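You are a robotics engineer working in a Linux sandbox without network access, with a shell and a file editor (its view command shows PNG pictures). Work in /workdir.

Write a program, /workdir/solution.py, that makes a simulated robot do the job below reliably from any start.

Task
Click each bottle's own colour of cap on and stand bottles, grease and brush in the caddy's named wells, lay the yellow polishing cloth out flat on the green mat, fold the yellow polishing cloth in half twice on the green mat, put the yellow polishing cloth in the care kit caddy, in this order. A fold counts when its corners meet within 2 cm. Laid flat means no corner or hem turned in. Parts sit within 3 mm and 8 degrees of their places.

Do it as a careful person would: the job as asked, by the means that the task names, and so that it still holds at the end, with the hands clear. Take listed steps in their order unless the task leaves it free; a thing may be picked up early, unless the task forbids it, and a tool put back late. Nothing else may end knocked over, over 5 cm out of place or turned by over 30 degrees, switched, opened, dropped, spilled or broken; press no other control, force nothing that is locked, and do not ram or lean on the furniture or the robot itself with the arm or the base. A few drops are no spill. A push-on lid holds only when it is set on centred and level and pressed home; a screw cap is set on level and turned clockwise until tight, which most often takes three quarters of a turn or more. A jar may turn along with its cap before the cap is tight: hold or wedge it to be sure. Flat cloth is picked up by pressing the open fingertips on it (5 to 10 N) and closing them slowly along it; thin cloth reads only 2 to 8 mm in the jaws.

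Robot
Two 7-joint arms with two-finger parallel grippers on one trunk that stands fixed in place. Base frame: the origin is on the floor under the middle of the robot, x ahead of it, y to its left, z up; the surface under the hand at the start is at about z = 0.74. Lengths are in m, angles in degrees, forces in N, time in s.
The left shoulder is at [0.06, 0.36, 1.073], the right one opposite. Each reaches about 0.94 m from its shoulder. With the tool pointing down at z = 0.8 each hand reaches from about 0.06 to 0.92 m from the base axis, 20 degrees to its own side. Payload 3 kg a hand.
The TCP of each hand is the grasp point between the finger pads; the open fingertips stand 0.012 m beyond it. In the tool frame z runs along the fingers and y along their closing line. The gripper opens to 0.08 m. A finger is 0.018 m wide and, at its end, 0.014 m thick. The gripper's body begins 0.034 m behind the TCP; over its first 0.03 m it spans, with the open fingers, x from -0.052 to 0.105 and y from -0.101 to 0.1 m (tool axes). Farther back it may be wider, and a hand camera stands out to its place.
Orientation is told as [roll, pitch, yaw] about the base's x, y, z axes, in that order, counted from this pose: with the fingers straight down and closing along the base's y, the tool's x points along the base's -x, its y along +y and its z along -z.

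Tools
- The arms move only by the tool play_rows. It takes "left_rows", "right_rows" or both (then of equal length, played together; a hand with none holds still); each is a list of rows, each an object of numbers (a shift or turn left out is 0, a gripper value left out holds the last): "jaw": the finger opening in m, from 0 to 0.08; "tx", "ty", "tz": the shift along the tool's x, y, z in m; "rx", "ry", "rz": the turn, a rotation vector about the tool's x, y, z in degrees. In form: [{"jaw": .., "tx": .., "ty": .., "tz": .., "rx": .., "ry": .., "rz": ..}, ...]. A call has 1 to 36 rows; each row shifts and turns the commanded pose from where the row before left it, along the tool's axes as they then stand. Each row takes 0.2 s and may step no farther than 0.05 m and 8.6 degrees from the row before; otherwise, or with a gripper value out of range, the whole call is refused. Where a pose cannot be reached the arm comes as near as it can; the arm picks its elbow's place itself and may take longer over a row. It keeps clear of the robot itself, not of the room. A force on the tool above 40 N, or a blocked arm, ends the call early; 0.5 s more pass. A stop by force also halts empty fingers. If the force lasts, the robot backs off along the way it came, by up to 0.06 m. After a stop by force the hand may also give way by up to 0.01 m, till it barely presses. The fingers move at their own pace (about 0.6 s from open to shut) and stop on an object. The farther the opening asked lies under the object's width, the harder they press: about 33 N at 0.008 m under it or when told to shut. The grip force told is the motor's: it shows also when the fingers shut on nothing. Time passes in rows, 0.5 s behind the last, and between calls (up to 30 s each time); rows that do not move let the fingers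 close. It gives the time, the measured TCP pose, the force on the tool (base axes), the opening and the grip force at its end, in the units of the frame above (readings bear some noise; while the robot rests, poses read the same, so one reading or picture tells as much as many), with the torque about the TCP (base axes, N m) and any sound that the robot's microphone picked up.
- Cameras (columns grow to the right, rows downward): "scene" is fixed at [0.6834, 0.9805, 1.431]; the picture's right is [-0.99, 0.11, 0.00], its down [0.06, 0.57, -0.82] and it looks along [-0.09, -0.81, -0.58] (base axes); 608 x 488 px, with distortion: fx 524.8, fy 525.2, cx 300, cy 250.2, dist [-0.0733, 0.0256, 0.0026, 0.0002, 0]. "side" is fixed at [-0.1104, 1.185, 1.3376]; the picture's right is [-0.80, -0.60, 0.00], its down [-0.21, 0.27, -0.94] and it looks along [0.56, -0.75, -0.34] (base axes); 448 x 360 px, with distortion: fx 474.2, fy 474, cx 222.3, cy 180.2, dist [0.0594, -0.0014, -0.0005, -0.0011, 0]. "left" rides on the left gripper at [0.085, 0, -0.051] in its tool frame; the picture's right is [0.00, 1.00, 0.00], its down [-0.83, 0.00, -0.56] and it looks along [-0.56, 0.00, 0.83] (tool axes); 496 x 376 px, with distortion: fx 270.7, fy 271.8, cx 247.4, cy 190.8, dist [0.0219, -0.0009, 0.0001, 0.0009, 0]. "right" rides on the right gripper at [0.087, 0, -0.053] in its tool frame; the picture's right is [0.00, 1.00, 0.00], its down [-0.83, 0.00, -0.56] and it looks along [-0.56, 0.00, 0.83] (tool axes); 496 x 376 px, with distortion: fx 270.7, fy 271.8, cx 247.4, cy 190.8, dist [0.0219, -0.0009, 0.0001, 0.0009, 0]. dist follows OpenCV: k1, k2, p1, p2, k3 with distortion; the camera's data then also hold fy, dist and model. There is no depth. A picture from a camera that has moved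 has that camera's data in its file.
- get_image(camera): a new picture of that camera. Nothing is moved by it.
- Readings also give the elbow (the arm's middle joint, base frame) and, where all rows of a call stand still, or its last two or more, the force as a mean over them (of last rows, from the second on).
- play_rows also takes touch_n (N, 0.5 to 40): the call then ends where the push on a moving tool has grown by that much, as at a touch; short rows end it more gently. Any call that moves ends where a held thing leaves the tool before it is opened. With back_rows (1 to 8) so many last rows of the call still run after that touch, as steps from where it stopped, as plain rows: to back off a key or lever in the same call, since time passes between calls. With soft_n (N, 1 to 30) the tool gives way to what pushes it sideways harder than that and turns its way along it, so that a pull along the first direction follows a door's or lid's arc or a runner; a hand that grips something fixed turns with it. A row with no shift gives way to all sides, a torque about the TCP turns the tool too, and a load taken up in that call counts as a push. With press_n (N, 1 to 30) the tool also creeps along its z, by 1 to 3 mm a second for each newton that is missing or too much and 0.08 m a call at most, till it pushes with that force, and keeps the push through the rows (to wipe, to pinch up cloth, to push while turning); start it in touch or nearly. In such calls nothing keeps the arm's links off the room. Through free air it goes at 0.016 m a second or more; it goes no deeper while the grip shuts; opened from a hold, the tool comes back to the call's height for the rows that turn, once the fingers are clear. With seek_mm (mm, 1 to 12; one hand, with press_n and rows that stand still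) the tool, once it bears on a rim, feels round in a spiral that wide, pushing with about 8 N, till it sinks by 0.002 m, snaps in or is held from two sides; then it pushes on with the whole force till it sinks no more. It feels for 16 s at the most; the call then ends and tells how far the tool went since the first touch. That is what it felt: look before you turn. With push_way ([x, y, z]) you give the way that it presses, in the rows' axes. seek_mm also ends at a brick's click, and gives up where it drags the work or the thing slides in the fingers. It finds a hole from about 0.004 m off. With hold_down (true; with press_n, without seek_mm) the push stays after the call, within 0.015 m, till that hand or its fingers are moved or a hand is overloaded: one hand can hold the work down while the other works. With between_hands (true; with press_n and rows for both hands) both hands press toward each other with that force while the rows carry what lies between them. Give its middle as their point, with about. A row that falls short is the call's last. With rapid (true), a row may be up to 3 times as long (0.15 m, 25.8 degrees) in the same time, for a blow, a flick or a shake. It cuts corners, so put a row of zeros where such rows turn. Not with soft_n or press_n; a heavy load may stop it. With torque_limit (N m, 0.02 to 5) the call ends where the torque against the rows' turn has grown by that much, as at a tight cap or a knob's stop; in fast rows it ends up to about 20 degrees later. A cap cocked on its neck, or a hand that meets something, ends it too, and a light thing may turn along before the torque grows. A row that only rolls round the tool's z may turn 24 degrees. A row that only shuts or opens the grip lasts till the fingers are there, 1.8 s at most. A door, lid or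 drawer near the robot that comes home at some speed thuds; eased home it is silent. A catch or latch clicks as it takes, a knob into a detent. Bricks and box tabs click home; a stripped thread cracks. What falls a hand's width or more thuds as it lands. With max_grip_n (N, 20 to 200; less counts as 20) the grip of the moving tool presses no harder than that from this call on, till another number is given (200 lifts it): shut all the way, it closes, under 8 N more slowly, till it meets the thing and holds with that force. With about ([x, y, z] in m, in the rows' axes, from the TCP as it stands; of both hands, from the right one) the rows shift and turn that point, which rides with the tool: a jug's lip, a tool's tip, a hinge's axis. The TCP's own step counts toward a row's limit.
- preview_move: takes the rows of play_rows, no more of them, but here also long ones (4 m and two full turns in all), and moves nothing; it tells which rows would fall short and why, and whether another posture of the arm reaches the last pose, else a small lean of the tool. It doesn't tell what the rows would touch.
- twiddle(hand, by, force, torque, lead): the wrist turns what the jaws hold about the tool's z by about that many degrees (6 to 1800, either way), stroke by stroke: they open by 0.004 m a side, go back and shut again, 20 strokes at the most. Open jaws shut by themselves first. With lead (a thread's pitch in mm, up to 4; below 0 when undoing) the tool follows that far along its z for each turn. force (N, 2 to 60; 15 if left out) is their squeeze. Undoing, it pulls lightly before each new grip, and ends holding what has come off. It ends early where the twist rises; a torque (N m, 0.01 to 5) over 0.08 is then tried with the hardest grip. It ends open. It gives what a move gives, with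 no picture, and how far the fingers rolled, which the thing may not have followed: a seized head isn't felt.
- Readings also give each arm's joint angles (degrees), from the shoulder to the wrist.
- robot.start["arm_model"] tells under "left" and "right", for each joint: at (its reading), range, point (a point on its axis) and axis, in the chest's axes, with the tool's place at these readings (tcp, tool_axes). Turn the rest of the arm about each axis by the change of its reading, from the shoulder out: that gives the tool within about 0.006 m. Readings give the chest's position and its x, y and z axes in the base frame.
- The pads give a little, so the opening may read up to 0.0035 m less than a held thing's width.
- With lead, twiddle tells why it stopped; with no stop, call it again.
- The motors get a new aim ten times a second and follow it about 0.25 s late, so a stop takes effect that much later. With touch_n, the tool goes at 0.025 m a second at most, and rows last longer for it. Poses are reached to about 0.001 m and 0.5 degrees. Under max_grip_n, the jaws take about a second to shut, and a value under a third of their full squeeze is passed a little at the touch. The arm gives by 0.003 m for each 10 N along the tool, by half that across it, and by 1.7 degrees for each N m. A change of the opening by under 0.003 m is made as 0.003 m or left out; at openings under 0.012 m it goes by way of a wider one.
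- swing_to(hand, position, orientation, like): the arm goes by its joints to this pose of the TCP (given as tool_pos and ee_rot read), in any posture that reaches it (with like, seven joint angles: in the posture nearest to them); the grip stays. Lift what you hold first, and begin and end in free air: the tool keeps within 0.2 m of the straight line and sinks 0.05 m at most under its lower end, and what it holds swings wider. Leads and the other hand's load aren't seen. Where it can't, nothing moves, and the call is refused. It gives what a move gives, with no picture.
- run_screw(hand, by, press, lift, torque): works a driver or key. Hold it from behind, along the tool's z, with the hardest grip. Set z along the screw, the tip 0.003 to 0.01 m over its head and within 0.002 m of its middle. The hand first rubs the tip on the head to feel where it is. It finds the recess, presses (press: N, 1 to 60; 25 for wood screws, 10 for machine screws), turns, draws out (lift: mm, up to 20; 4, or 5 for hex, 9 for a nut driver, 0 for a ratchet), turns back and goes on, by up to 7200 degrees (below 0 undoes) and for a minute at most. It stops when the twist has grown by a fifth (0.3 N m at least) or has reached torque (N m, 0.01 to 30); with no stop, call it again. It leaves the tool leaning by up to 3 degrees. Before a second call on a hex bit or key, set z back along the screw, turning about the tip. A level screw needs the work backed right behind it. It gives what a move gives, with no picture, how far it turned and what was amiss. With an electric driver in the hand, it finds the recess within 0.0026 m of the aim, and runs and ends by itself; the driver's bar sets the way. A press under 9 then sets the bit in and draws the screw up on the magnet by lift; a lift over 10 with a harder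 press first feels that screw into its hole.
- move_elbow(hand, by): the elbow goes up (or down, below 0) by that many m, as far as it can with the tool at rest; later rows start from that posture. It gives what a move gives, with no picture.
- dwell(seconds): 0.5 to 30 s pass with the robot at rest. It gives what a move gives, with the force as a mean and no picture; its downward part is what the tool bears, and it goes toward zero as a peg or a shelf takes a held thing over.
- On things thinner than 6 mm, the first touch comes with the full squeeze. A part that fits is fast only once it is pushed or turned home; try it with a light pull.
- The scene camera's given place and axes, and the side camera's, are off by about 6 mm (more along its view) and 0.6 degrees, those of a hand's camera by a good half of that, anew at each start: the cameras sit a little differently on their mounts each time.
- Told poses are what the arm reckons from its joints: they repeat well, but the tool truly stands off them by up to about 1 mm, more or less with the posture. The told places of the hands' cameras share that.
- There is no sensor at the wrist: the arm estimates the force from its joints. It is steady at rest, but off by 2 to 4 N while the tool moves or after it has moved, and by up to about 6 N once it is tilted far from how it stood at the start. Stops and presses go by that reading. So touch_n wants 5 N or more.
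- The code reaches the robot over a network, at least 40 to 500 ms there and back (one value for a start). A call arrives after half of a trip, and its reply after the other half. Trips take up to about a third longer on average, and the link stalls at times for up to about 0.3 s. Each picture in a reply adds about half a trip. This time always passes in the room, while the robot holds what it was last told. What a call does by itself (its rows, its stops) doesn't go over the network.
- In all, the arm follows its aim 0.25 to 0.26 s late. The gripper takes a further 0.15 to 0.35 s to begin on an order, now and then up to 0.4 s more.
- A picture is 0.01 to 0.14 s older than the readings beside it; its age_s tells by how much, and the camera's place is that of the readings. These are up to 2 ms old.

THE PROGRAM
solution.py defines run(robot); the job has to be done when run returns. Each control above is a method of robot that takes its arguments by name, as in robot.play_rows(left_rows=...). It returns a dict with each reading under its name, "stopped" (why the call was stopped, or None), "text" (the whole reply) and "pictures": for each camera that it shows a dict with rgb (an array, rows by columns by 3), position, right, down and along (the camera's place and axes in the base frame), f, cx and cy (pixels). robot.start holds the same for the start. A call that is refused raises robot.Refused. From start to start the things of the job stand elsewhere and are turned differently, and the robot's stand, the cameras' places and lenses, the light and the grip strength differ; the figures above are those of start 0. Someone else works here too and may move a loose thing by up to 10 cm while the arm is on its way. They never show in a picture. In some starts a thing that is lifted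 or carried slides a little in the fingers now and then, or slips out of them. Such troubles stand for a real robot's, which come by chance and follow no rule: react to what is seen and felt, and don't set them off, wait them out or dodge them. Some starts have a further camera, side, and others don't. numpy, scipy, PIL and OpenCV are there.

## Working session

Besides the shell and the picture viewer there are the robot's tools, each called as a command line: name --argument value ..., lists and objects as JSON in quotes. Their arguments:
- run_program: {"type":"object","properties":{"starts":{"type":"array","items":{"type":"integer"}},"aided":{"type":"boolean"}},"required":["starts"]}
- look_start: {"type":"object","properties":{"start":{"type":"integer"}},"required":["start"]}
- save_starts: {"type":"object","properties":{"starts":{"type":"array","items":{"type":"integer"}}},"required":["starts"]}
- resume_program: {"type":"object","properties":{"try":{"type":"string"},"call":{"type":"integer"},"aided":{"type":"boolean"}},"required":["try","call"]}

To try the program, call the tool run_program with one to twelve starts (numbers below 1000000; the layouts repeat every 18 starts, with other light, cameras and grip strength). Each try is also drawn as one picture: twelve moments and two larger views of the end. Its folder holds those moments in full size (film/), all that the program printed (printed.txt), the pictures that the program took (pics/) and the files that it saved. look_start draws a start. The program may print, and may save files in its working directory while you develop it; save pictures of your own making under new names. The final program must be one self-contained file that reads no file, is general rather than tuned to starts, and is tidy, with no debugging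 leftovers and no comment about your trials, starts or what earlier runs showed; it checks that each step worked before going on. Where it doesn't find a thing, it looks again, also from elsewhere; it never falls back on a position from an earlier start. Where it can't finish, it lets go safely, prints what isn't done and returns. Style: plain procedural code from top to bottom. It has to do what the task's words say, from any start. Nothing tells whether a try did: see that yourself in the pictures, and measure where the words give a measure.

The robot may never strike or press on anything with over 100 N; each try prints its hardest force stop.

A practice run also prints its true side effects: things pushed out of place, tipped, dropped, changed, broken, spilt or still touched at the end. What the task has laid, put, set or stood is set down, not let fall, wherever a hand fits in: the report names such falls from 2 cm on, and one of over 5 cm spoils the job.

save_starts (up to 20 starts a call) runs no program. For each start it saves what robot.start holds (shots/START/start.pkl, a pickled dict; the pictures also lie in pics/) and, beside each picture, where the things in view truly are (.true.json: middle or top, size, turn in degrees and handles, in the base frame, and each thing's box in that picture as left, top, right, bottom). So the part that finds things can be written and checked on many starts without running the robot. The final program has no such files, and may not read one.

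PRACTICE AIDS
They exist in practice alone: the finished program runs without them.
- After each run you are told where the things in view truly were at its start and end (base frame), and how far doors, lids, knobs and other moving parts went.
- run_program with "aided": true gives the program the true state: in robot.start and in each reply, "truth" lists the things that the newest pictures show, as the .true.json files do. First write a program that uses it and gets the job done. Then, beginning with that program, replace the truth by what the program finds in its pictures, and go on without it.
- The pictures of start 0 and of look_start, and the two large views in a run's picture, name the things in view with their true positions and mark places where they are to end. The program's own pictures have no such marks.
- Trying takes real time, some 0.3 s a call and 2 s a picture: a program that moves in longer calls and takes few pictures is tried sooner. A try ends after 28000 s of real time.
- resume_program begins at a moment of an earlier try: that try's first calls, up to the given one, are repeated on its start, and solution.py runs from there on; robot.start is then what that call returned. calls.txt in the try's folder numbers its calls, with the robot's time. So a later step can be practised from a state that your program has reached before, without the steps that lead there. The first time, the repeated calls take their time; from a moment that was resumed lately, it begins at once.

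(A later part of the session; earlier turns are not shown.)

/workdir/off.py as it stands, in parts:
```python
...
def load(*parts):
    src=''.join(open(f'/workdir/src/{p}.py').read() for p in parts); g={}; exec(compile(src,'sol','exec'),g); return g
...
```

View /workdir/v/a.png

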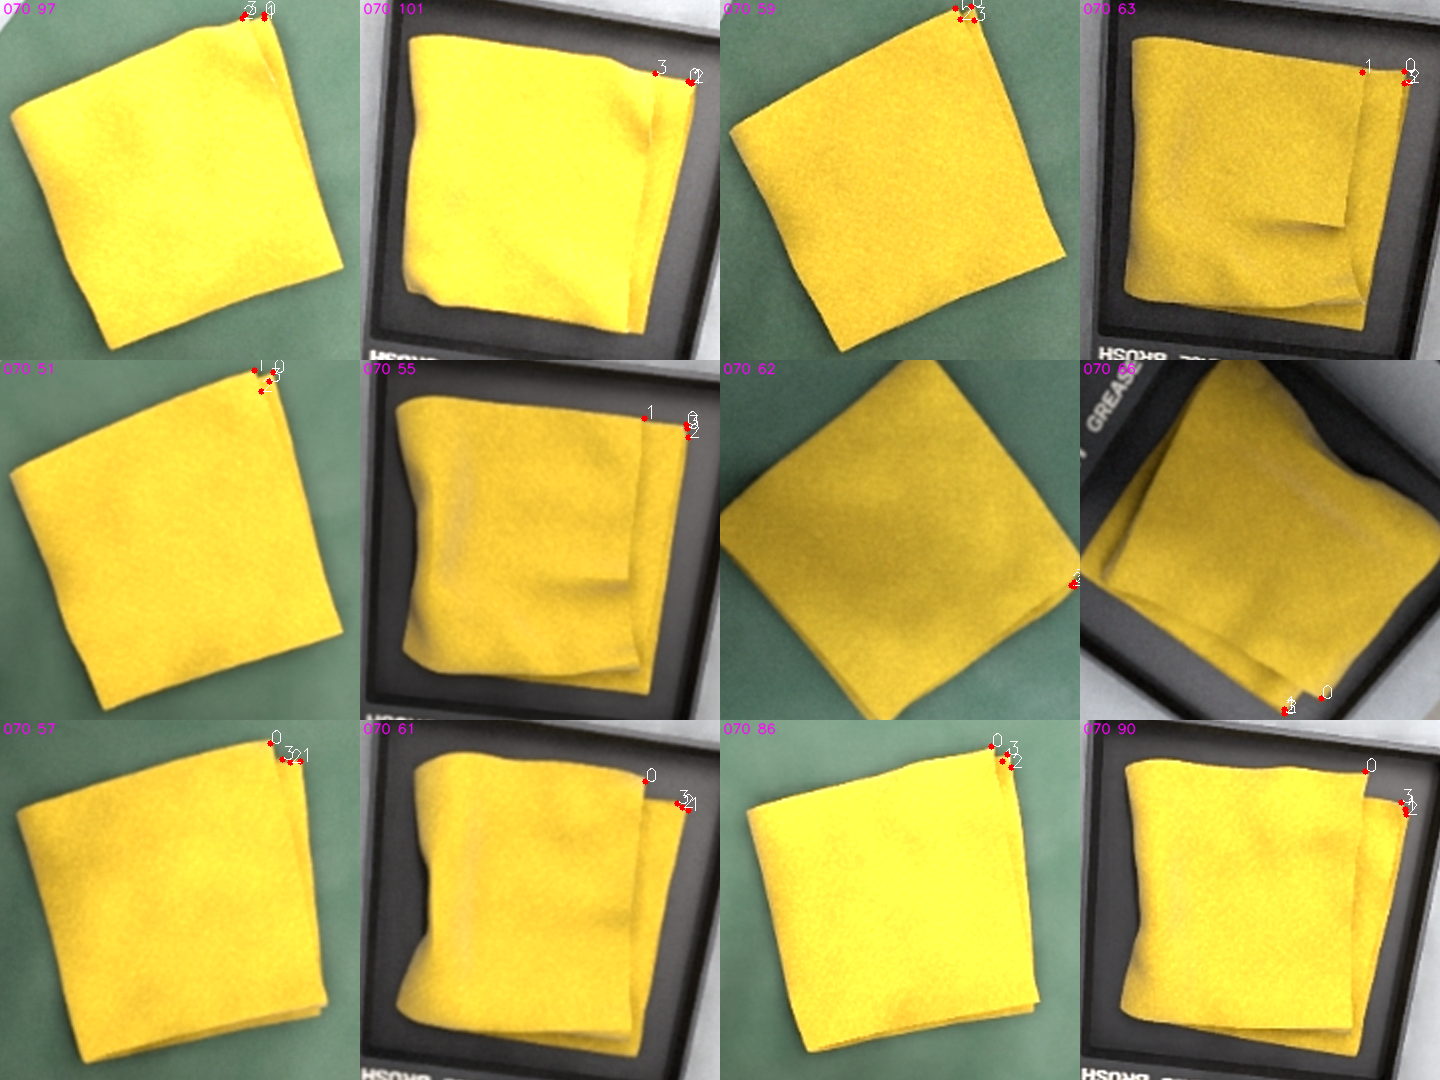

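```bash
cd /workdir; ls runs | grep -E "^0(5[5-9]|6)" | tr '\n' ' '; echo; for f in runs/06[0-9]_*/out.txt; do grep -H -E "top-down" $f | sed 's/out.txt: *C| //; s/runs\///' | cut -c1-150; done | head -50; cat mkres.py
```

```text
055_start19 056_start19 057_start19 058_start19 059_start19 060_start19 061_start19 062_start19 063_start19 064_start19 065_start19 066_start19 067_start19 068_start19 069_start18 069_start19 069_start20 069_start21 069_start22 069_start23 069_start24 069_start25 069_start26 069_start27 069_start28 069_start31 
069_start18/see #61 t563 open 0.27 area 0.28 146x143 gap 12 top-down [[-4, 4, 7], [-1, -3, 4], [3, -5, 4], [1, 5, 1]]
069_start18/see #96 t976 open 0.26 area 0.28 148x143 gap 16 top-down [[1, 7, 11], [3, -9, 10], [-2, -2, 8], [-1, 4, 1]]
069_start18/see #100 t1012 open 0.33 area 0.36 224x166 gap 158 top-down [[-44, 59, 12], [54, -61, 6], [32, -63, 3], [-42, 65, 1]]
069_start24/see #54 t563 open 0.28 area 0.30 177x144 gap 58 top-down [[14, -30, 9], [5, -9, 8], [-10, 22, 1], [-9, 18, 1]]
069_start27/see #74 t804 open 0.28 area 0.28 153x144 gap 20 top-down [[1, -3, 4], [5, -6, 3], [-7, 10, 2], [2, -1, 1]]
069_start27/see #78 t844 open 0.32 area 0.34 223x164 gap 114 top-down [[41, -37, 13], [38, -40, 13], [-40, 35, 2], [-39, 42, -1]]
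# usage: mkres.py RUN LOGINDEX 'code'  -> builds solution.py for resuming; prints the call number
import sys,pickle,os,re
run,k,code=sys.argv[1],int(sys.argv[2]),sys.argv[3]
L=pickle.load(open(f'/workdir/runs/{run}/log.pkl','rb')); l=L[k]
st=dict(S=l['S'],world=pickle.loads(l['world']),mounts=l['mounts'])
open('/workdir/src/state.py','w').write(f'STATE={pickle.dumps(st)!r}\nRESUME={code!r}\n')
os.system('bash /workdir/build.sh src/dev.py src/state.py '+' '.join(sys.argv[4:]))
t=l['S']['t']; print([x.strip() for x in open(f'/workdir/runs/{run}/calls.txt') if 'get_image' in x and abs(float(x.split()[1])-t)<0.8], t)
```

```bash
cd /workdir; for r in 064 065 066 067 068; do echo == $r; grep -E "C\|" runs/${r}_start19/out.txt | sed 's/^ *C| //' | cut -c1-200 | head -24; done; cat src/exp6.py src/exp7.py
```

```text
== 064
see #0 t515 open 0.51 area 0.54 286x143 gaps [10, 274, 277, 271, 275, 7]
again left #1 moved [ 2. -1.] true []
pinch #2 l w4.4 
path open [(-0.16, 0.2, 0, -27), (-0.1, 0.16, 0, -27), (-0.02, 0.125, 0, -27), (0.11, 0.03, 0, -20)]
hang #4 w 4.4 [[0, 14, -185], [7, 5, -186], [-21, -6, -180], [-17, 11, -184]] max gap 30
down #6 w 4.4 [[-161, -8, -27], [-157, -16, -27], [-160, -33, -23], [-165, -15, -24]] max gap 25
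path roll [(-0.16, 0.2, 45, -20), (-0.1, 0.15, 45, -20), (0.04, 0.075, 45, -20), (0.09, 0.04, 20, -15)]
hang #8 w 4.4 [[-10, -16, -182], [-9, -25, -183], [-29, -30, -171], [-24, -11, -181]] max gap 26
down #10 w 4.4 [[-166, -25, -36], [-161, -32, -36], [-159, -41, -33], [-168, -21, -32]] max gap 22
path edge [(-0.225, 0.21, 0, -27), (-0.225, 0.07, 0, -27), (-0.17, 0.04, 0, -27), (0.06, 0.025, 0, -20)]
hang #12 w 4.4 [[-3, 11, -187], [0, 2, -186], [-16, -8, -181], [-13, 11, -186]] max gap 23
down #14 w 4.4 [[-160, -15, -19], [-160, -19, -21], [-158, -35, -17], [-164, -15, -16]] max gap 21
folded #15 [[0, 0, 6], [1, -4, 4], [3, -20, 8], [-3, 0, 10]] gaps [5, 20, 5, 16, 8, 21]
see #16 t583 open 0.28 area 0.29 150x149 gaps [5, 20, 5, 16, 8, 21]
== 065
see #0 t515 open 0.51 area 0.54 286x143 gaps [10, 274, 277, 271, 275, 7]
again left #1 moved [ 2. -1.] true []
pinch #2 l w4.8 
path open [(-0.16, 0.2, 0, 0), (-0.1, 0.16, 0, 0), (-0.02, 0.125, 0, 0), (0.11, 0.03, 0, 0)]
hang #4 w 4.8 [[23, -38, -178], [38, -47, -173], [4, -53, -171], [4, -42, -178]] max gap 35
down #6 w 4.8 [[-154, -48, -24], [-114, -42, -29], [-155, -67, -23], [-159, -49, -21]] max gap 49
path open [(-0.16, 0.2, 0, 18), (-0.1, 0.16, 0, 18), (-0.02, 0.125, 0, 18), (0.11, 0.03, 0, 18)]
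hang #8 w 4.8 [[-9, -60, -165], [9, -30, -141], [-16, -70, -158], [-22, -67, -163]] max gap 53
down #10 w 4.8 [[-149, -54, -24], [-102, -37, -29], [-148, -73, -29], [-156, -60, -24]] max gap 59
path open [(-0.16, 0.2, 0, -12), (-0.1, 0.16, 0, -12), (-0.02, 0.125, 0, -12), (0.11, 0.03, 0, -12)]
hang #12 w 4.8 [[-22, -23, -178], [20, -11, -157], [-23, -37, -175], [-30, -23, -179]] max gap 55
down #14 w 4.8 [[-159, -23, -26], [-117, -17, -29], [-158, -45, -28], [-162, -26, -24]] max gap 50
folded #15 [[0, 0, 4], [42, 6, 1], [2, -22, 3], [-3, -3, 6]] gaps [43, 22, 4, 49, 46, 20]
see #16 t578 open 0.28 area 0.29 154x150 gaps [43, 22, 4, 49, 46, 20]
== 066
see #1 t440 open 1.00 area 1.05 281x280 sides [273 276 276 272] off [3, 2, 1, 2] z [5 4 1 8] FLAT
again right #2 moved [-0.  1.] true []
again left #3 moved [-1.  1.] true []
pinch #4 l w2.6  r w2.6 
sweep [-0.077 -0.015] -272.46469515327664 -182.46469515327664
path [(-0.15, 0.155, 0), (-0.1, 0.13, 0), (-0.03, 0.11, 0), (0.07, 0.025, 0)]
hang #5 w [2.6, 2.6] [[-2, -141, -136], [-8, -141, -137], [1, 134, -136], [14, 136, -135]]
down #6 w [2.6, 2.6] [[-115, -140, -24], [-124, -137, -18], [-117, 136, -23], [-110, 139, -24]]
path [(-0.15, 0.155, 30), (-0.1, 0.125, 30), (-0.03, 0.1, 30), (0.05, 0.04, 20)]
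hang #7 w [2.6, 2.6] [[-8, -142, -135], [-11, -142, -129], [-14, 134, -130], [-6, 134, -135]]
down #8 w [2.6, 2.6] [[-121, -138, -39], [-122, -137, -30], [-116, 137, -38], [-115, 139, -39]]
path [(-0.21, 0.17, 0), (-0.21, 0.06, 0), (-0.17, 0.035, 0), (0.04, 0.02, 0)]
sweep span 0.257 base [-0.08  0.  ] way -90 line -180 L[0 0] R[180  24] gap 0.031
hang #9 w [2.6, 2.6] [[6, 140, -135], [11, 138, -137], [2, -135, -126], [-26, -128, -126]]
down #10 w [2.6, 2.6] [[-125, 144, -16], [-119, 144, -19], [-118, -134, -19], [-123, -135, -18]]
folded #11 [[0, 0, 4], [4, 0, 1], [4, -278, 1], [-1, -279, 2]] gaps [5, 278, 279, 278, 279, 5]
see #12 t517 open 0.49 area 0.54 283x145 gaps [5, 278, 279, 278, 279, 5]
again left #13 moved [-0. -1.] true []
pinch #14 l w4.1 
path edge [(-0.225, 0.21, 0, -35), (-0.225, 0.07, 0, -35), (-0.17, 0.04, 0, -35), (0.06, 0.03, 0, -25)]
hang #16 w 3.7 [[8, -13, -185], [4, -27, -187], [0, -28, -184], [-3, -18, -187]] max gap 17
down #18 w 3.7 [[-154, 14, -29], [-160, 6, -27], [-158, 7, -23], [-159, 14, -23]] max gap 9
folded #19 [[0, 0, 1], [-6, -7, 3], [-4, -6, 7], [-5, 1, 8]] gaps [9, 9, 9, 5, 9, 7]
see #20 t566 open 0.27 area 0.28 147x146 gaps [9, 9, 9, 5, 9, 7]
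== 067
see #2 t442 open 1.00 area 1.06 281x280 sides [273 276 276 272] off [3, 2, 1, 1] z [5 4 1 8] FLAT
fold_once
again right #3 moved [-0.  0.] true []
again left #4 moved [-1. -0.] true []
pinch #5 l w2.6  r w2.6 
sweep span 0.255 base [-0.08  0.  ] way -90 line -180 L[0 0] R[180  24] gap 0.031
see #6 t492 open 0.51 area 0.54 281x144 gaps [6, 277, 277, 276, 277, 4]
fold_twice
again left #7 moved [-1. -1.] true []
pinch #8 l w4.1 
see #9 t538 open 0.28 area 0.28 152x148 gaps [18, 17, 11, 6, 9, 6]
stow_cloth
again left #11 moved [0. 0.] true []
pinch #12 l w5.6 
see #13 t572 open 0.24 area 0.26 156x136 gaps [22, 22, 21, 4, 5, 3]
== 068
see #0 t494 open 0.51 area 0.54 281x144 gaps [6, 277, 277, 276, 277, 4]
again left #1 moved [-0. -1.] true []
pinch #2 l w4.1 
trial 0 35 0
hang #3 w 3.7 [[7, -28, -179], [16, -33, -181], [17, -29, -181], [20, -23, -183]] max gap 15
down #4 w 3.7 [[-156, -5, -22], [-156, -14, -25], [-154, -5, -28], [-156, 0, -29]] max gap 15
trial 0 35 25
hang #5 w 3.7 [[4, -21, -180], [15, -35, -183], [16, -27, -184], [22, -23, -186]] max gap 19

def rolled(poses, way, roll):
    return {h: make_pose(p[:3], p[3], p[4:] - roll * heading(way)) for h, p in poses.items()}
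def lay_folded(sweep):
    WAY[0]=sweep['way']; st=lambda p:rolled(station(sweep,*p[:2]),sweep['way'],p[2])
    say('sweep',bench_coords(sweep['base']).round(3),sweep['way']-world['mat_yaw'],sweep['line']-world['mat_yaw'])
    _follow([st((0,0.06,0))],step=0.012); here=0
    for k,path in enumerate(XPATHS):
        say('path',path)
        _follow([st((here-0.06,0.165,0))],step=0.025)
        if path[0][0]<-0.2:
            now=sweep_of(aims); now['span']=sweep['span']; sweep=plan_sweep(edge_sketches(now['span'],0.0),np.array(path)[:,:2]); WAY[0]=sweep['way']
            goal={**sweep,'base':sweep['base']+path[0][0]*heading(sweep['way']),'way':0.0}
            _follow([station({key: now[key] + share * (goal[key] - now[key]) for key in now}, 0.0, path[0][1]) for share in (0.25,0.5,0.75,1.0)], step=0.025)
        follow([st(path[0])],step=0.025,rest=3)
        follow([st(p) for p in path[1:]],step=0.01); here=path[-1][0]
    release(*HANDS, forward=0.025 * heading(sweep['way']))
    world['cloth'], world['spines'] = sweep['base'], world['spines'] + [sweep['way']]
    report('folded')

def rep1(tag,hand,way,lean):
    look('scene'); C,_=true_cloth(); ax=np.array([heading(way),-lean]); p=aims[hand]
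    if C is not None: say(tag,'#%d'%(len(LOG)-1),'w %.1f'%(1000*width(hand)),[(1000*np.r_[ax@(c[:2]-p[:2]),c[2]-p[2]]).round().astype(int).tolist() for c in C],'max gap',max(round(1000*float(np.linalg.norm(a-b))) for a,b in itertools.combinations(C,2)))
def diamond(trials,t0=18,kind='centre',end=True):
    cloth=see_cloth(0.4); hand='left'; spot=last_fold(cloth,kind); inw=spot['inward']
    pose=cheapest([o for o in pinch_options(hand,spot,angle_of(inw)+90,0) if abs(o[1][4:]@inw-t0)<1])[1]
    park('right',[pose]); pinch({hand:pose},{hand:spot}); p=aims[hand].copy()
    move(hand,make_pose(at_height(p,MAT_TOP+0.21),p[3],-trials[0][1]*inw),step=0.012)
    for toward,t1,slant in trials:
        say('trial',toward,t1,slant)
        way=world['mat_yaw']-90; lean=heading(world['mat_yaw']+toward); yaw=yaw_choices(hand,bench_point(-0.11,0),p[3]+angle_of(-lean)-angle_of(inw),360)[0]
        st=lambda a,up,t:reaching(hand,bench_point(-0.11,-a,MAT_TOP+up)+[*(np.tan(np.radians(slant))*(a+0.08)*lean),0],yaw,t*lean)
        lo=0.04+max(t1-35,0)*0.0016
        move(hand,make_pose(at_height(aims[hand][:2]-0.1*heading(way)*(aims[hand][2]<0.9),MAT_TOP+0.21),aims[hand][3],aims[hand][4:]),st(-0.225,0.21,t1),step=0.025,rest=5); rep1('hang',hand,way,lean)
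        move(hand,st(-0.225,0.07,t1),st(-0.17,lo,t1),st(0.04,0.03,min(t1,25)),step=0.012); rep1('down',hand,way,lean)
    release(hand,forward=0.025*heading(way)); w=heading(way); world['spines']=[angle_of(w+lean),angle_of(w-lean)]; world['cloth']=bench_point(-0.11,0.04)[:2]; see_cloth(0.3)
```

```bash
cd /workdir; python3 - <<'E'
import pickle,collections,numpy as np
rows=pickle.load(open('v/rows.pkl','rb'))
for r in sorted([r for r in rows if r[4] in('P0','P1') and r[-1] and r[-1][0][2]<=2],key=lambda r:(r[4],int(r[7][4:]),r[2])):
    print(r[0][:2],r[1],r[2],r[4],r[5],r[6],r[7],r[8],r[9],r[10],'W',r[11],[int(x) for x in r[12][0]])
E
```

```text
22 96 l P0 [53, 103] z16.6 lean0 roll0.5 cl-92 f-0/7 W 1.9 [1, -2, 1]
24 64 l P0 [-20, 120] z16.0 lean0 roll-0.2 cl-82 f0/8 W 0.0 [-1, 1, 1]
24 73 l P0 [-32, 151] z15.7 lean0 roll0.6 cl-63 f1/9 W 2.7 [-1, 3, 1]
25 62 l P0 [28, 147] z15.6 lean0 roll-0.0 cl-87 f3/6 W 0.0 [1, 0, 1]
25 88 l P0 [16, 130] z15.7 lean0 roll-0.0 cl-85 f2/6 W 0.0 [0, -1, 1]
25 103 l P0 [16, 140] z15.6 lean0 roll-0.1 cl-83 f2/7 W 0.0 [0, 0, 1]
26 57 l P0 [-123, 88] z16.2 lean0 roll0.3 cl-15 f1/9 W 0.0 [-2, 0, 1]
26 86 l P0 [-109, 68] z16.6 lean0 roll0.0 cl-20 f2/7 W 0.0 [-2, 1, 1]
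27 67 l P0 [26, -95] z16.2 lean0 roll0.3 cl-76 f-1/8 W 1.9 [-1, -1, 2]
27 72 l P0 [11, 147] z16.2 lean0 roll-0.2 cl66 f2/9 W 2.5 [-2, 1, 1]
28 61 l P0 [54, 38] z15.8 lean0 roll0.0 cl-103 f-1/8 W 0.0 [0, -1, 1]
28 65 l P0 [-173, 89] z16.4 lean0 roll0.1 cl-8 f1/8 W 2.7 [16, 18, 1]
22 49 r P0 [-245, 108] z13.7 lean0 roll-0.3 cl95 f1/9 W 2.7 [0, -1, -1]
23 71 r P0 [-280, 80] z14.2 lean0 roll-0.1 cl100 f3/8 W 1.1 [-2, 0, 0]
24 63 r P0 [-269, 87] z13.8 lean0 roll-0.5 cl97 f-2/8 W 1.9 [1, 1, 0]
24 77 r P0 [-219, 108] z15.8 lean0 roll0.1 cl91 f-1/9 W 1.5 [1, 0, 1]
26 39 r P0 [-272, -14] z13.9 lean0 roll-0.5 cl99 f2/8 W 1.5 [0, 1, -1]
26 90 l P0 [-113, 60] z16.8 lean5 roll0.2 cl-17 f2/7 W 0.0 [-1, 1, 1]
27 82 l P0 [70, 113] z17.1 lean5 roll0.1 cl-91 f-0/9 W 1.5 [0, 1, 1]
22 50 l P0 [3, 130] z17.4 lean6 roll0.3 cl-84 f1/7 W 2.4 [-1, -2, 1]
19 46 r P0 [-207, 129] z16.3 lean6 roll0.0 cl103 f0/8 W 1.9 [1, -1, 2]
19 81 r P0 [-228, 120] z15.4 lean6 roll-0.0 cl94 f1/9 W 2.6 [0, 2, 1]
21 41 r P0 [-216, 73] z17.1 lean6 roll-0.1 cl87 f1/9 W 0.5 [0, 0, 1]
22 57 r P0 [-213, 152] z16.7 lean6 roll-0.2 cl87 f-0/7 W 2.4 [1, 1, 1]
27 71 r P0 [-244, 124] z14.4 lean6 roll-0.5 cl96 f1/10 W 1.9 [1, 1, -1]
21 42 l P0 [44, 65] z17.3 lean11 roll0.1 cl-91 f0/6 W 0.0 [0, -1, 1]
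21 55 l P0 [43, 138] z17.5 lean11 roll0.0 cl-90 f0/8 W 1.8 [-1, 0, 1]
24 78 l P0 [34, 114] z17.1 lean11 roll0.3 cl-89 f0/8 W 2.3 [-2, 0, 1]
27 81 r P0 [-188, 118] z17.3 lean11 roll0.1 cl87 f1/8 W 2.2 [1, 1, 1]
25 102 r P0 [-241, 116] z15.2 lean12 roll0.0 cl96 f-1/9 W 2.5 [0, 3, -1]
28 64 r P0 [-214, -153] z16.1 lean12 roll-0.4 cl-172 f0/9 W 2.7 [7, -18, 2]
25 87 r P0 [-234, 113] z16.2 lean18 roll-0.3 cl-85 f-2/7 W 2.5 [-3, 2, 1]
28 60 r P0 [-176, 88] z16.7 lean18 roll-0.6 cl106 f0/9 W 1.9 [19, 18, 1]
25 61 r P0 [-229, 135] z18.0 lean24 roll0.3 cl-87 f0/8 W 2.3 [-3, 1, 1]
18 89 l P1 [63, 42] z15.9 lean0 roll0.3 cl-99 f-0/8 W 2.0 [-1, 0, 1]
25 67 l P1 [23, 141] z15.5 lean0 roll-0.2 cl-87 f3/10 W 0.0 [1, 1, 1]
25 83 l P1 [24, 129] z15.2 lean0 roll0.0 cl-87 f3/8 W 0.0 [0, -1, 1]
26 73 l P1 [-39, 0] z15.8 lean0 roll-0.1 cl-47 f2/5 W 0.0 [-1, 2, 1]
31 51 l P1 [-103, 115] z16.0 lean0 roll0.1 cl12 f-0/8 W 2.4 [0, 1, 1]
19 38 r P1 [-237, 63] z15.4 lean0 roll-0.3 cl101 f0/8 W 1.9 [0, 1, 1]
23 39 r P1 [-223, 68] z16.0 lean0 roll0.0 cl93 f0/8 W 1.1 [-2, 0, -1]
26 43 r P1 [-268, -17] z14.1 lean0 roll-0.0 cl102 f-0/8 W 1.0 [-2, -1, -1]
28 38 r P1 [-230, -129] z14.8 lean0 roll-0.1 cl121 f2/8 W 2.3 [1, -1, -1]
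31 52 r P1 [-48, -126] z14.7 lean0 roll-0.3 cl-167 f-1/8 W 2.4 [0, 0, 1]
19 39 l P1 [18, 113] z16.8 lean5 roll0.1 cl-78 f0/7 W 0.0 [-1, 0, 1]
23 40 l P1 [37, 82] z16.0 lean5 roll0.5 cl-86 f-0/8 W 0.0 [1, -1, 1]
22 40 l P1 [96, 3] z17.5 lean6 roll0.2 cl-108 f2/9 W 2.2 [0, -2, 1]
25 77 l P1 [22, -120] z15.9 lean6 roll-0.0 cl-96 f2/9 W 2.5 [0, -1, 1]
21 45 r P1 [-208, 77] z16.9 lean6 roll0.2 cl88 f-1/8 W 2.5 [1, 1, 1]
25 55 r P1 [-238, 101] z15.4 lean11 roll0.4 cl95 f1/9 W 1.9 [0, 1, 2]
21 46 l P1 [37, 74] z17.5 lean12 roll0.6 cl-90 f-0/7 W 2.5 [0, -1, 1]
25 82 r P1 [-233, 119] z16.6 lean18 roll-0.0 cl-87 f-1/9 W 2.5 [-4, 2, -1]
22 39 r P1 [-152, 80] z18.2 lean24 roll-0.3 cl102 f-1/9 W 2.2 [0, -2, 1]
25 66 r P1 [-230, 138] z17.5 lean24 roll0.2 cl-88 f-2/7 W 2.5 [-3, 3, 0]
```

```bash
cd /workdir; for s in 24 25 26 28; do grep -E "C\| (pinch|hem P|again)" runs/070_start$s/out.txt | sed 's/^ *C| //' | awk '/hem P/{h=$2} /again/{a=a" | "$2" "$NF} /pinch/{if(h!="" && h!="P2")print h, $0; h=""; a=""}' | cut -c1-140; done
```

```text
P1 pinch #41 l w1.9 c0[-11, 10, -19] r w2.7 c3[3, -12, 18]
P0 pinch #65 l w0.0 c3[9, -2, 14] r w1.9 c2[3, -1, 11]
P0 pinch #74 l w2.7 c3[11, -1, 13] r w2.7 c2[5, 0, -1]
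P0 pinch #79 l w2.3 c0[8, 0, 13] r w1.5 c1[9, 0, 9]
P1 pinch #57 l w2.1 c2[5, 0, 4] r w1.9 c1[13, 0, 9]
P0 pinch #63 l w0.0 c3[10, -6, 13] r w2.3 c0[-17, -1, 11]
P1 pinch #68 l w0.0 c3[13, -28, 13] r w2.5 c0[-15, 0, 10]
P1 pinch #78 l w2.5 c2[8, 0, 14] r w2.5 c1[8, 0, -10]
P1 pinch #84 l w0.0 c3[8, -16, 12] r w2.5 c0[-18, 0, 11]
P0 pinch #89 l w0.0 c3[16, -9, 13] r w2.5 c0[-15, -1, 10]
P0 pinch #104 l w0.0 c3[11, -6, 13] r w2.5 c0[11, 1, 12]
P0 pinch #41 l w0.0 c0[13, 1, 14] c1[9, -24, 14] r w1.5 c2[9, 0, 14]
P1 pinch #45 l w0.0 c0[20, -3, 14] c1[15, -26, 14] r w1.0 c2[10, 0, 14]
P0 pinch #58 l w0.0 c3[8, 6, 13] r w2.0 c0[20, 0, 1]
P1 pinch #74 l w0.0 c3[11, -19, 13] r w3.0 c0[5, -1, 14]
P0 pinch #87 l w0.0 c3[8, 4, 15] r w2.0 c2[-1, 1, -13]
P0 pinch #91 l w0.0 c3[3, 23, 14] r w2.0 c2[12, 0, 9]
P1 pinch #40 l w3.0 c1[2, 0, -14] r w2.3 c2[1, 0, 15]
P0 pinch #62 l w0.0 c3[7, -2, 13] r w1.9 c0[-14, 7, 19]
P0 pinch #66 l w2.7 c0[13, -1, 14] r w2.7 c1[8, -4, 26]
```

```bash
cd /workdir; cp -r src src_bak10; grep -n "^def " src/p2_vision.py | tr '\n' ' '; sed -n '/^def rectangle/,$p' src/p2_vision.py
```

```text
5:def prepared(picture, camera): 20:def hiding(view, points, margin=4): 27:def mounted(view, mount): 34:def look(camera): 38:def ramp(value, low, high): 42:def balanced(rgb): 54:def colour_maps(rgb): 73:def project(view, points): 83:def on_level(view, pixels, z): 90:def make_grid(middle, yaw, half_length, half_width, cell): 96:def grid_points(grid, cells): 100:def grid_cells(grid, points): 104:def from_above(view, grid, z, *names): 110:def disc(radius): 114:def blobs(mask, least=1): 121:def rectangle(points): 129:def find_mat(views): 144:def find_wall(views): 159:def find_words(view, middle, reach): 176:def caddy_points(caddy, local): 181:def find_caddy(view, near, reach=0.25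): 207:def fit_mount(sightings, caddy): 220:def outline(name, section, yaw): 228:def stencil(view, grid, level, name, foot, yaw): 239:def sections(name): 247:def skin(name, foot, yaw): 254:def part_height(name): 258:def fit_lid(view, foot, reach, cell): 277:def fit_part(view, name, foot, yaw=0.0, reach=0.008, cell=0.0005): 299:def view_middle(view): 304:def find_part(view, name): 322:def on_bench(point, beyond=0.05): 327:def caddy_coords(points): 332:def floor_at(point): 341:def find_cloth(view, level=CLOTH_LEVEL): 360:def fit_line(points): 366:def find_corners(outline, clear): 383:def hem_flaws(cloth, a, b): 391:def tip_of(outline, near, outward, reach, pull=0.0): 400:def spot_again(view, spot, eye): 413:def box_tips(cloth): 420:def square_corners(cloth): def rectangle(points):
    """Middle, yaw of the long side, length and breadth of the least rectangle round some points."""
    middle, (a, b), yaw = cv2.minAreaRect((points * 1000).astype(np.float32))
    return np.array(middle) / 1000, yaw if a >= b else yaw + 90, max(a, b) / 1000, min(a, b) / 1000


# ---------------------------------------------------------------- finding the mat, the wall and the caddy

def find_mat(views):
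    """The mat's middle and the yaw of its long side, pointing away from the robot; None if it isn't seen."""
    grid = make_grid(np.array([0.65, 0.0]), 0, 0.6, 1.0, 0.004)
    best = None
    for view in views:
        green = cv2.morphologyEx((from_above(view, grid, MAT_TOP, 'mat')[0] > 0.5).astype(np.uint8), cv2.MORPH_OPEN, disc(7))
        for cells in blobs(green, 3000)[:1]:
            middle, yaw, length, breadth = rectangle(grid_points(grid, cells))
            error = abs(length - MAT_SIZE[0]) + abs(breadth - MAT_SIZE[1]) + (0 if view['camera'] in HANDS else 0.015)
            yaw = angle_of(middle) + wrap(yaw - angle_of(middle), 180)
            if error < 0.12 and (best is None or error < best[0]):
                best = error, middle + (MAT_SIZE[0] - length) / 2 * heading(yaw), yaw
    return best and best[1:]


def find_wall(views):
    """The v of the bench's back edge: the first long step in brightness behind the mat."""
    grid = make_grid(bench_point(-0.1, -0.55), world['mat_yaw'], 0.4, 0.2, 0.004)
    edges = []
    for view in views:
        light, free, grey = from_above(view, grid, TABLE, 'light', 'free', 'grey')
        clear = cv2.erode((free * grey > 0.5).astype(np.uint8), disc(3)) > 0
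        steps = np.where(clear, cv2.Sobel(cv2.GaussianBlur(light, (0, 0), 1.5), -1, 0, 1) / 8, np.nan)
        profile = np.array([abs(np.nanmedian(row)) if np.isfinite(row).sum() > 30 else 0.0 for row in steps])
        strong = np.flatnonzero(profile > max(0.012, 0.5 * profile.max()))
        if len(strong):
            edges.append(bench_coords(grid[strong[-1], 0])[1] - 0.005)
    return float(np.median(edges)) if edges else None


def find_words(view, middle, reach):
    """White words on a dark ground near a point: for each its pixel, its place and its length."""
    grid = make_grid(middle, 0, reach, reach, 0.0006)
    light, free, grey = from_above(view, grid, CADDY_TOP, 'light', 'free', 'grey')
    ground = cv2.morphologyEx(cv2.GaussianBlur(light, (0, 0), 1.0), cv2.MORPH_OPEN, disc(12))
    shine = np.clip(np.exp(light - ground) - 1.2, 0, None) * (grey > 0.3)
    letters = (shine > np.maximum(0.3, 0.3 * cv2.dilate(shine, disc(8)))).astype(np.uint8)
    inside = cv2.erode((free > 0.5).astype(np.uint8), disc(4))
    words = []
    for cells in blobs(cv2.morphologyEx(letters, cv2.MORPH_CLOSE, disc(4)), 300):
        place, yaw, length, breadth = rectangle(grid_points(grid, cells))
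        if 0.018 < length < 0.07 and 0.005 < breadth < 0.018 and inside[cells[:, 1], cells[:, 0]].all():
            place = grid_points(grid, cells.mean(axis=0))
            words.append({'pixel': project(view, at_height(place, CADDY_TOP)), 'yaw': yaw, 'length': length, 'breadth': breadth})
    return words


def caddy_points(caddy, local):
    """Points of the caddy (u along its row of wells, v toward its tray) in the base frame."""
    return caddy[:2] + np.asarray(local)[..., :2] @ np.array([heading(caddy[2]), heading(caddy[2] + 90)])


def find_caddy(view, near, reach=0.25):
    """The caddy's x, y and yaw from its labels, with the pairs (label, pixel) behind them; or None."""
    words = find_words(view, near, reach)
    pairs = [(k, word, on_level(view, word['pixel'], label[2])[0]) for word in words for k, label in enumerate(LABELS)
             if abs(word['length'] - label[3]) < 0.003 and abs(word['breadth'] - label[4]) < 0.003]
    best = None
    for (k1, word1, at1), (k2, word2, at2) in itertools.combinations(pairs, 2):
        if k1 == k2 or abs(distance(at1, at2) - distance(LABELS[k1], LABELS[k2])) > 0.004:
            continue
        yaw = angle_of(at2 - at1) - angle_of(LABELS[k2] - LABELS[k1])
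        caddy = np.array([*(at1 - caddy_points([0, 0, yaw], LABELS[k1])), yaw])
        agree = [(k, word, at) for k, word, at in pairs
                 if distance(at, caddy_points(caddy, LABELS[k])) < 0.005 and abs(wrap(word['yaw'] - yaw, 180)) < 12]
        score = len(agree) - 50 * sum(abs(word['length'] - LABELS[k, 3]) for k, word, _ in agree)
        if 'caddy' in world:
            score += (abs(wrap(yaw - world['caddy'][2])) < 40) * (0.9 if distance(caddy, world['caddy']) < 0.015 else 0.3)
        if score > 2.4 and (best is None or score > best[0]):
            best = score, caddy, agree
    if best is None:
        return None
    _, caddy, agree = best
    labels, places = LABELS[[k for k, _, _ in agree]], np.array([at for _, _, at in agree])
    caddy = least_squares(lambda guess: 1000 * (caddy_points(guess, labels) - places).ravel(), caddy, loss='soft_l1').x
    return caddy, [(k, word['pixel']) for k, word, _ in agree]


def fit_mount(sightings, caddy):
    """How a hand's camera sits on its mount, from several views of the labels; also the mean miss in mm."""
    def misses(unknown):
        found = [1000 * (on_level(mounted(view, unknown[:6]), [pixel for _, pixel in seen], LABELS[[k for k, _ in seen], 2])
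                         - caddy_points(unknown[6:] * [0.001, 0.001, 1], LABELS[[k for k, _ in seen]])).ravel()
                 for view, seen in sightings]
        return np.concatenate(found + [0.3 * unknown[:6] / [3, 3, 3, 0.35, 0.35, 0.35]])
    fit = least_squares(misses, np.concatenate([np.zeros(6), caddy * [1000, 1000, 1]]), loss='soft_l1', f_scale=0.4)
    return fit.x[:6], np.abs(fit.fun[:-6]).mean()


# ---------------------------------------------------------------- finding the parts

def outline(name, section, yaw):
    """Points round a stretch of a part, given as pairs of height and radius, about the middle of its foot."""
    if name == 'brush':
        flat = np.array([[a, b] for a in np.linspace(-0.03, 0.03, 7) for b in (-0.01, 0.01)]) @ np.array([heading(yaw), heading(yaw + 90)])
        return np.array([[*point, z] for z, _ in section for point in flat])
    return np.array([[*(radius * heading(angle)), z] for z, radius in section for angle in range(0, 360, 15)])


def stencil(view, grid, level, name, foot, yaw):
    """Weights that add up to 1 where the part's colour should show and to -1 on a band round the part."""
    canvas = np.zeros(grid.shape[:2], np.uint8)
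    for coloured, section in sections(name):
        rays = foot + outline(name, section, yaw) - view['at']
        cells = grid_cells(grid, view['at'][:2] + rays[:, :2] * (level - view['at'][2]) / rays[:, 2:])
        cv2.fillConvexPoly(canvas, cv2.convexHull(np.round(cells * 16).astype(np.int32)), 2 if coloured else 1, shift=4)
    band = (cv2.dilate(canvas, disc(round(0.004 / distance(grid[0, 0], grid[0, 1])))) > 0) & (canvas == 0)
    return ((canvas == 2) / max((canvas == 2).sum(), 1) - band / max(band.sum(), 1)).astype(np.float32)


def sections(name):
    """A part's stretches from the foot up, each with whether it bears the part's colour."""
    part = PARTS[name]
    if world['capped'].get(name):
        return part['sections'] + [(True, [(part['seat'], CAP_RADIUS), (part['seat'] + CAP_HEIGHT, CAP_RADIUS)])]
    return part['sections']


def skin(name, foot, yaw):
    """Points all over a part."""
    profile = np.array([level for _, section in sections(name) for level in section])
    heights = np.linspace(0, profile[-1, 0], 12)
    return foot + outline(name, np.column_stack([heights, np.interp(heights, *profile[np.argsort(profile[:, 0])].T)]), yaw)


def part_height(name):
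    return sections(name)[-1][1][-1][0]


def fit_lid(view, foot, reach, cell):
    """Seeks the grease tub's pale round lid by its edge. Gives how well it fits (0 to 1), the foot and a yaw."""
    radius, level = grip_width('grease') / 2, foot[2] + part_height('grease')
    grid = make_grid(foot, 0, reach + radius + 0.004, reach + radius + 0.004, cell)
    cream, free, grey = from_above(view, grid, level, 'cream', 'free', 'grey')
    blur = max(0.8 * cell, (view['at'][2] - level) / view['lens'][0, 0])
    slopes = np.array(np.gradient(cv2.GaussianBlur(cream, (0, 0), blur / cell), cell))[::-1]
    slopes *= cv2.erode(free, disc(1 + round(2 * blur / cell))) / np.hypot(np.linalg.norm(slopes, axis=0), 0.02 / blur)
    offsets = make_grid(np.zeros(2), 0, radius + 0.004, radius + 0.004, cell).transpose(2, 0, 1)
    spans = np.linalg.norm(offsets, axis=0) + 1e-9
    ring, inside = np.exp(-0.5 * ((spans - radius) / blur) ** 2), spans < radius - 0.002
    scores = sum(cv2.matchTemplate(slope.astype(np.float32), (-offset / spans * ring / ring.sum()).astype(np.float32), cv2.TM_CCORR)
                 for slope, offset in zip(slopes, offsets))
    scores *= ramp(cv2.matchTemplate(grey, (inside / inside.sum()).astype(np.float32), cv2.TM_CCORR), 0.4, 0.7)
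    near_best = np.clip(scores - scores.max() + 0.03, 0, None)
    row, column = (np.average(index, weights=near_best) - size // 2 for index, size in zip(np.indices(scores.shape), scores.shape))
    return float(scores.max()), foot + [column * cell, row * cell, 0], 0.0


def fit_part(view, name, foot, yaw=0.0, reach=0.008, cell=0.0005):
    """Slides a part's stencil over a view. Gives how well it fits at best (0 to 1), the foot and the yaw."""
    if name == 'grease':
        return fit_lid(view, foot, reach, cell)
    level = foot[2] + 0.8 * part_height(name)
    slant = distance(foot, view['at']) / max(view['at'][2] - foot[2] - part_height(name), 0.03)
    half = 0.045 + part_height(name) * min(slant, 1.5)
    yaws = yaw + np.arange(-6.0, 6.1, 1.0) if name == 'brush' else [0.0]
    for _ in range(2):
        grid = make_grid(foot, 0, half + reach, half + reach, cell)
        colour, free = from_above(view, grid, level, PARTS[name]['colour'], 'free')
        margin = round(reach / cell)
        inner = grid[margin:-margin, margin:-margin]
        scores = np.array([cv2.matchTemplate(colour * free, stencil(view, inner, level, name, foot, turn), cv2.TM_CCORR)
                           for turn in yaws])
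        near_best = np.clip(scores - scores.max() + 0.01, 0, None)
        turn, row, column = (np.average(index, weights=near_best) for index in np.indices(scores.shape))
        foot, yaw = foot + [(column - margin) * cell, (row - margin) * cell, 0], float(np.interp(turn, range(len(yaws)), yaws))
        reach, yaws = 4 * cell, yaw + np.arange(-2.0, 2.1, 0.5) if name == 'brush' else [0.0]
    return float(scores.max()), foot, yaw


def view_middle(view):
    """The point of the bench in the middle of what a hand's camera sees past the fingers."""
    return on_level(view, [[view['lens'][0, 2], 0.35 * len(view['free'])]], TABLE)[0]


def find_part(view, name):
    """The best fit of a part in a view; None if it isn't there."""
    if name == 'grease':
        guesses = [fit_lid(view, at_height(view_middle(view), TABLE), 0.33, 0.002)[1:]]
    else:
        mask = cv2.morphologyEx((view[PARTS[name]['colour']] * view['free'] > 0.5).astype(np.uint8), cv2.MORPH_OPEN, disc(1))
        level = TABLE + 0.8 * PARTS[name].get('seat', part_height(name))
        boxes = [rectangle(on_level(view, pixels, level)) for pixels in blobs(mask, 25)]
        guesses = [(middle, yaw) for middle, yaw, length, _ in boxes if length < 0.13]
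    fits = [fit_part(view, name, at_height(middle, floor_at(middle)), yaw, 0.02, 0.001) for middle, yaw in guesses if on_bench(middle)]
    fits = [fit_part(view, name, at_height(foot, floor_at(foot)), yaw, 0.003) for score, foot, yaw in fits if score > 0.4]
    best = max(fits, key=lambda fit: fit[0], default=None)
    if best and name == 'grease':
        expected = name in world['parts'] and distance(best[1], world['parts'][name][0]) < 0.015
        return best if best[0] > (0.72 if expected else 0.82) else None
    return best if best and best[0] > 0.55 else None


def on_bench(point, beyond=0.05):
    u, v = bench_coords(point)
    return -0.7 < u < 0.25 and world['wall'] < v < MAT_SIZE[1] / 2 + beyond


def caddy_coords(points):
    caddy = world['caddy']
    return (np.asarray(points)[..., :2] - caddy[:2]) @ np.array([heading(caddy[2]), heading(caddy[2] + 90)]).T


def floor_at(point):
    """The height of what a part would stand on at a point."""
    if 'caddy' in world and (np.abs(caddy_coords(point)) < CADDY_SIZE / 2).all():
        return CADDY_FLOOR
    return MAT_TOP if (np.abs(bench_coords(point)) < MAT_SIZE / 2).all() else TABLE


# ---------------------------------------------------------------- finding the cloth

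def find_cloth(view, level=CLOTH_LEVEL):
    """The cloth's outline (anticlockwise, a point every 2 mm), its area, middle and corners; None if it isn't seen."""
    grid = make_grid(view_middle(view), 0, 0.4, 0.4, 0.001)
    yellow, free = from_above(view, grid, level, 'yellow', 'free')
    mask = cv2.morphologyEx((yellow * free > 0.5).astype(np.uint8), cv2.MORPH_CLOSE, disc(1))
    contours = cv2.findContours(cv2.morphologyEx(mask, cv2.MORPH_OPEN, disc(1)), cv2.RETR_EXTERNAL, cv2.CHAIN_APPROX_NONE)[0]
    contour = max(contours, key=cv2.contourArea, default=None)
    if contour is None or cv2.contourArea(contour) < 2000:
        return None
    cells = contour[::1 if cv2.contourArea(contour, True) > 0 else -1, 0].astype(float)
    cells = np.mean([np.roll(cells, k, axis=0) for k in (-1, 0, 1)], axis=0)
    way = np.cumsum(np.linalg.norm(cells - np.roll(cells, 1, axis=0), axis=1))
    cells = np.column_stack([np.interp(np.arange(0, way[-1], 2), way, axis, period=way[-1]) for axis in cells.T])
    clear = cv2.erode((free > 0.5).astype(np.uint8), disc(4), borderValue=0)[tuple(np.round(cells).astype(int).T[::-1])] > 0
    moments, points = cv2.moments(contour), grid_points(grid, cells)
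    return {'outline': points, 'whole': clear.all(), 'area': moments['m00'] * 1e-6, 'corners': find_corners(points, clear),
            'middle': grid_points(grid, [moments['m10'] / moments['m00'], moments['m01'] / moments['m00']])}


def fit_line(points):
    """A point of the line through some points, its direction from the first to the last, and their scatter round it."""
    _, spread, axes = np.linalg.svd(points - points.mean(axis=0))
    return points.mean(axis=0), axes[0] * np.sign(axes[0] @ (points[-1] - points[0])), spread[1] / np.sqrt(len(points))


def find_corners(outline, clear):
    """The tips of an outline, each with how much it looks like a corner of the cloth itself: square, sharp and straight."""
    ahead, behind = ((np.roll(outline, k, axis=0) - outline).T for k in (-8, 8))
    angles = (angle_of(behind) - angle_of(ahead)) % 360
    corners = []
    for k in np.flatnonzero((angles < 145) & (angles <= np.min([np.roll(angles, k) for k in range(-7, 8)], axis=0))):
        if clear[np.arange(k - 8, k + 9) % len(clear)].all():
            (a, first, bent_a), (b, second, bent_b) = (fit_line(outline[(k + way * np.arange(2, 14)) % len(outline)]) for way in (1, -1))
            angle = (angle_of(second) - angle_of(first)) % 360
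            meet = a + first * np.linalg.lstsq(np.column_stack([first, -second]), b - a, rcond=None)[0][0]
            blunt = np.linalg.norm(outline - meet, axis=1).min()
            flaws = ((angle - 90) / 22) ** 2 + (max(blunt - 0.0012, 0) / 0.002) ** 2 + ((bent_a + bent_b) / 0.0015) ** 2
            corners.append({'kind': 'corner', 'at': meet if blunt < 0.004 else outline[k], 'inward': heading(angle_of(first) + angle / 2),
                            'quality': float(np.exp(-flaws / 2)), 'index': k})
    return corners


def hem_flaws(cloth, a, b):
    """How little the outline, going anticlockwise from one tip to another, looks like one whole hem; under 5 it does."""
    line, outline = angle_of(b['at'] - a['at']), np.roll(cloth['outline'], -a['index'], axis=0)
    bend = np.abs((outline[:(b['index'] - a['index']) % len(outline)] - a['at']) @ heading(line + 90)).max()
    skews = wrap(np.array([angle_of(a['inward']) - 45, angle_of(b['inward']) - 135]) - line)
    return ((distance(a['at'], b['at']) - SIDE) / 0.012) ** 2 + (bend / 0.016) ** 2 + ((skews / 16) ** 2).sum() + 2 - a['quality'] - b['quality']


def tip_of(outline, near, outward, reach, pull=0.0):
    """The point of an outline, within a reach of some place, that lies farthest in a direction; None if there is none.

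    With some pull, the point of a straight stretch is the one abreast of the place.
    """
    points = outline[np.linalg.norm(outline - near, axis=1) < reach]
    return points[(points @ outward - pull * np.abs((points - near) @ [-outward[1], outward[0]])).argmax()] if len(points) else None


def spot_again(view, spot, eye):
    """Where a spot on the cloth's edge lies that was first seen from an eye. It may stand up, so it is sought along that first ray."""
    cloth, foot, options = find_cloth(view), at_height(spot['at'], CLOTH_LEVEL), []
    for rise in np.arange(0.0, 0.04, 0.002) if cloth else ():
        place = on_level(view, project(view, foot + rise * (eye - foot) / (eye - foot)[2]), CLOTH_LEVEL)[0]
        tip = tip_of(cloth['outline'], place, -spot['inward'], 0.015, 0.4)
        if tip is not None:
            options.append((distance(tip, place) + 0.15 * rise, on_level(view, project(view, at_height(tip, CLOTH_LEVEL)), CLOTH_LEVEL + rise)[0]))
    if not options:
        raise Trouble('the cloth is not where it was seen')
    return cheapest(options)[1]


def box_tips(cloth):
    """The four corners, anticlockwise, of a cloth that is roughly a rectangle; the first two share a short side."""
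    middle, yaw, _, _ = rectangle(cloth['outline'])
    return [{'kind': 'corner', 'at': tip_of(cloth['outline'], middle, heading(angle), 1.0), 'inward': -heading(angle)}
            for angle in yaw + np.arange(-45, 270, 90)]


def square_corners(cloth):
    """Where the four hems of a cloth that lies nearly flat would meet, anticlockwise, each with how far the outline falls short of it."""
    points, (middle, yaw, _, _) = cloth['outline'], rectangle(cloth['outline'])
    offsets, angles = points - middle, yaw + np.arange(0, 360, 90)
    hems = [fit_line(points[(offsets @ heading(angle) > 0.08) & (np.abs(offsets @ heading(angle + 90)) < 0.11)]) for angle in angles]
    meets = [a + first * np.linalg.lstsq(np.column_stack([first, -second]), b - a, rcond=None)[0][0]
             for (a, first, _), (b, second, _) in zip(hems, hems[1:] + hems[:1])]
    return [{'at': meet, 'inward': unit(middle - meet), 'short': np.linalg.norm(points - meet, axis=1).min()} for meet in meets]
```

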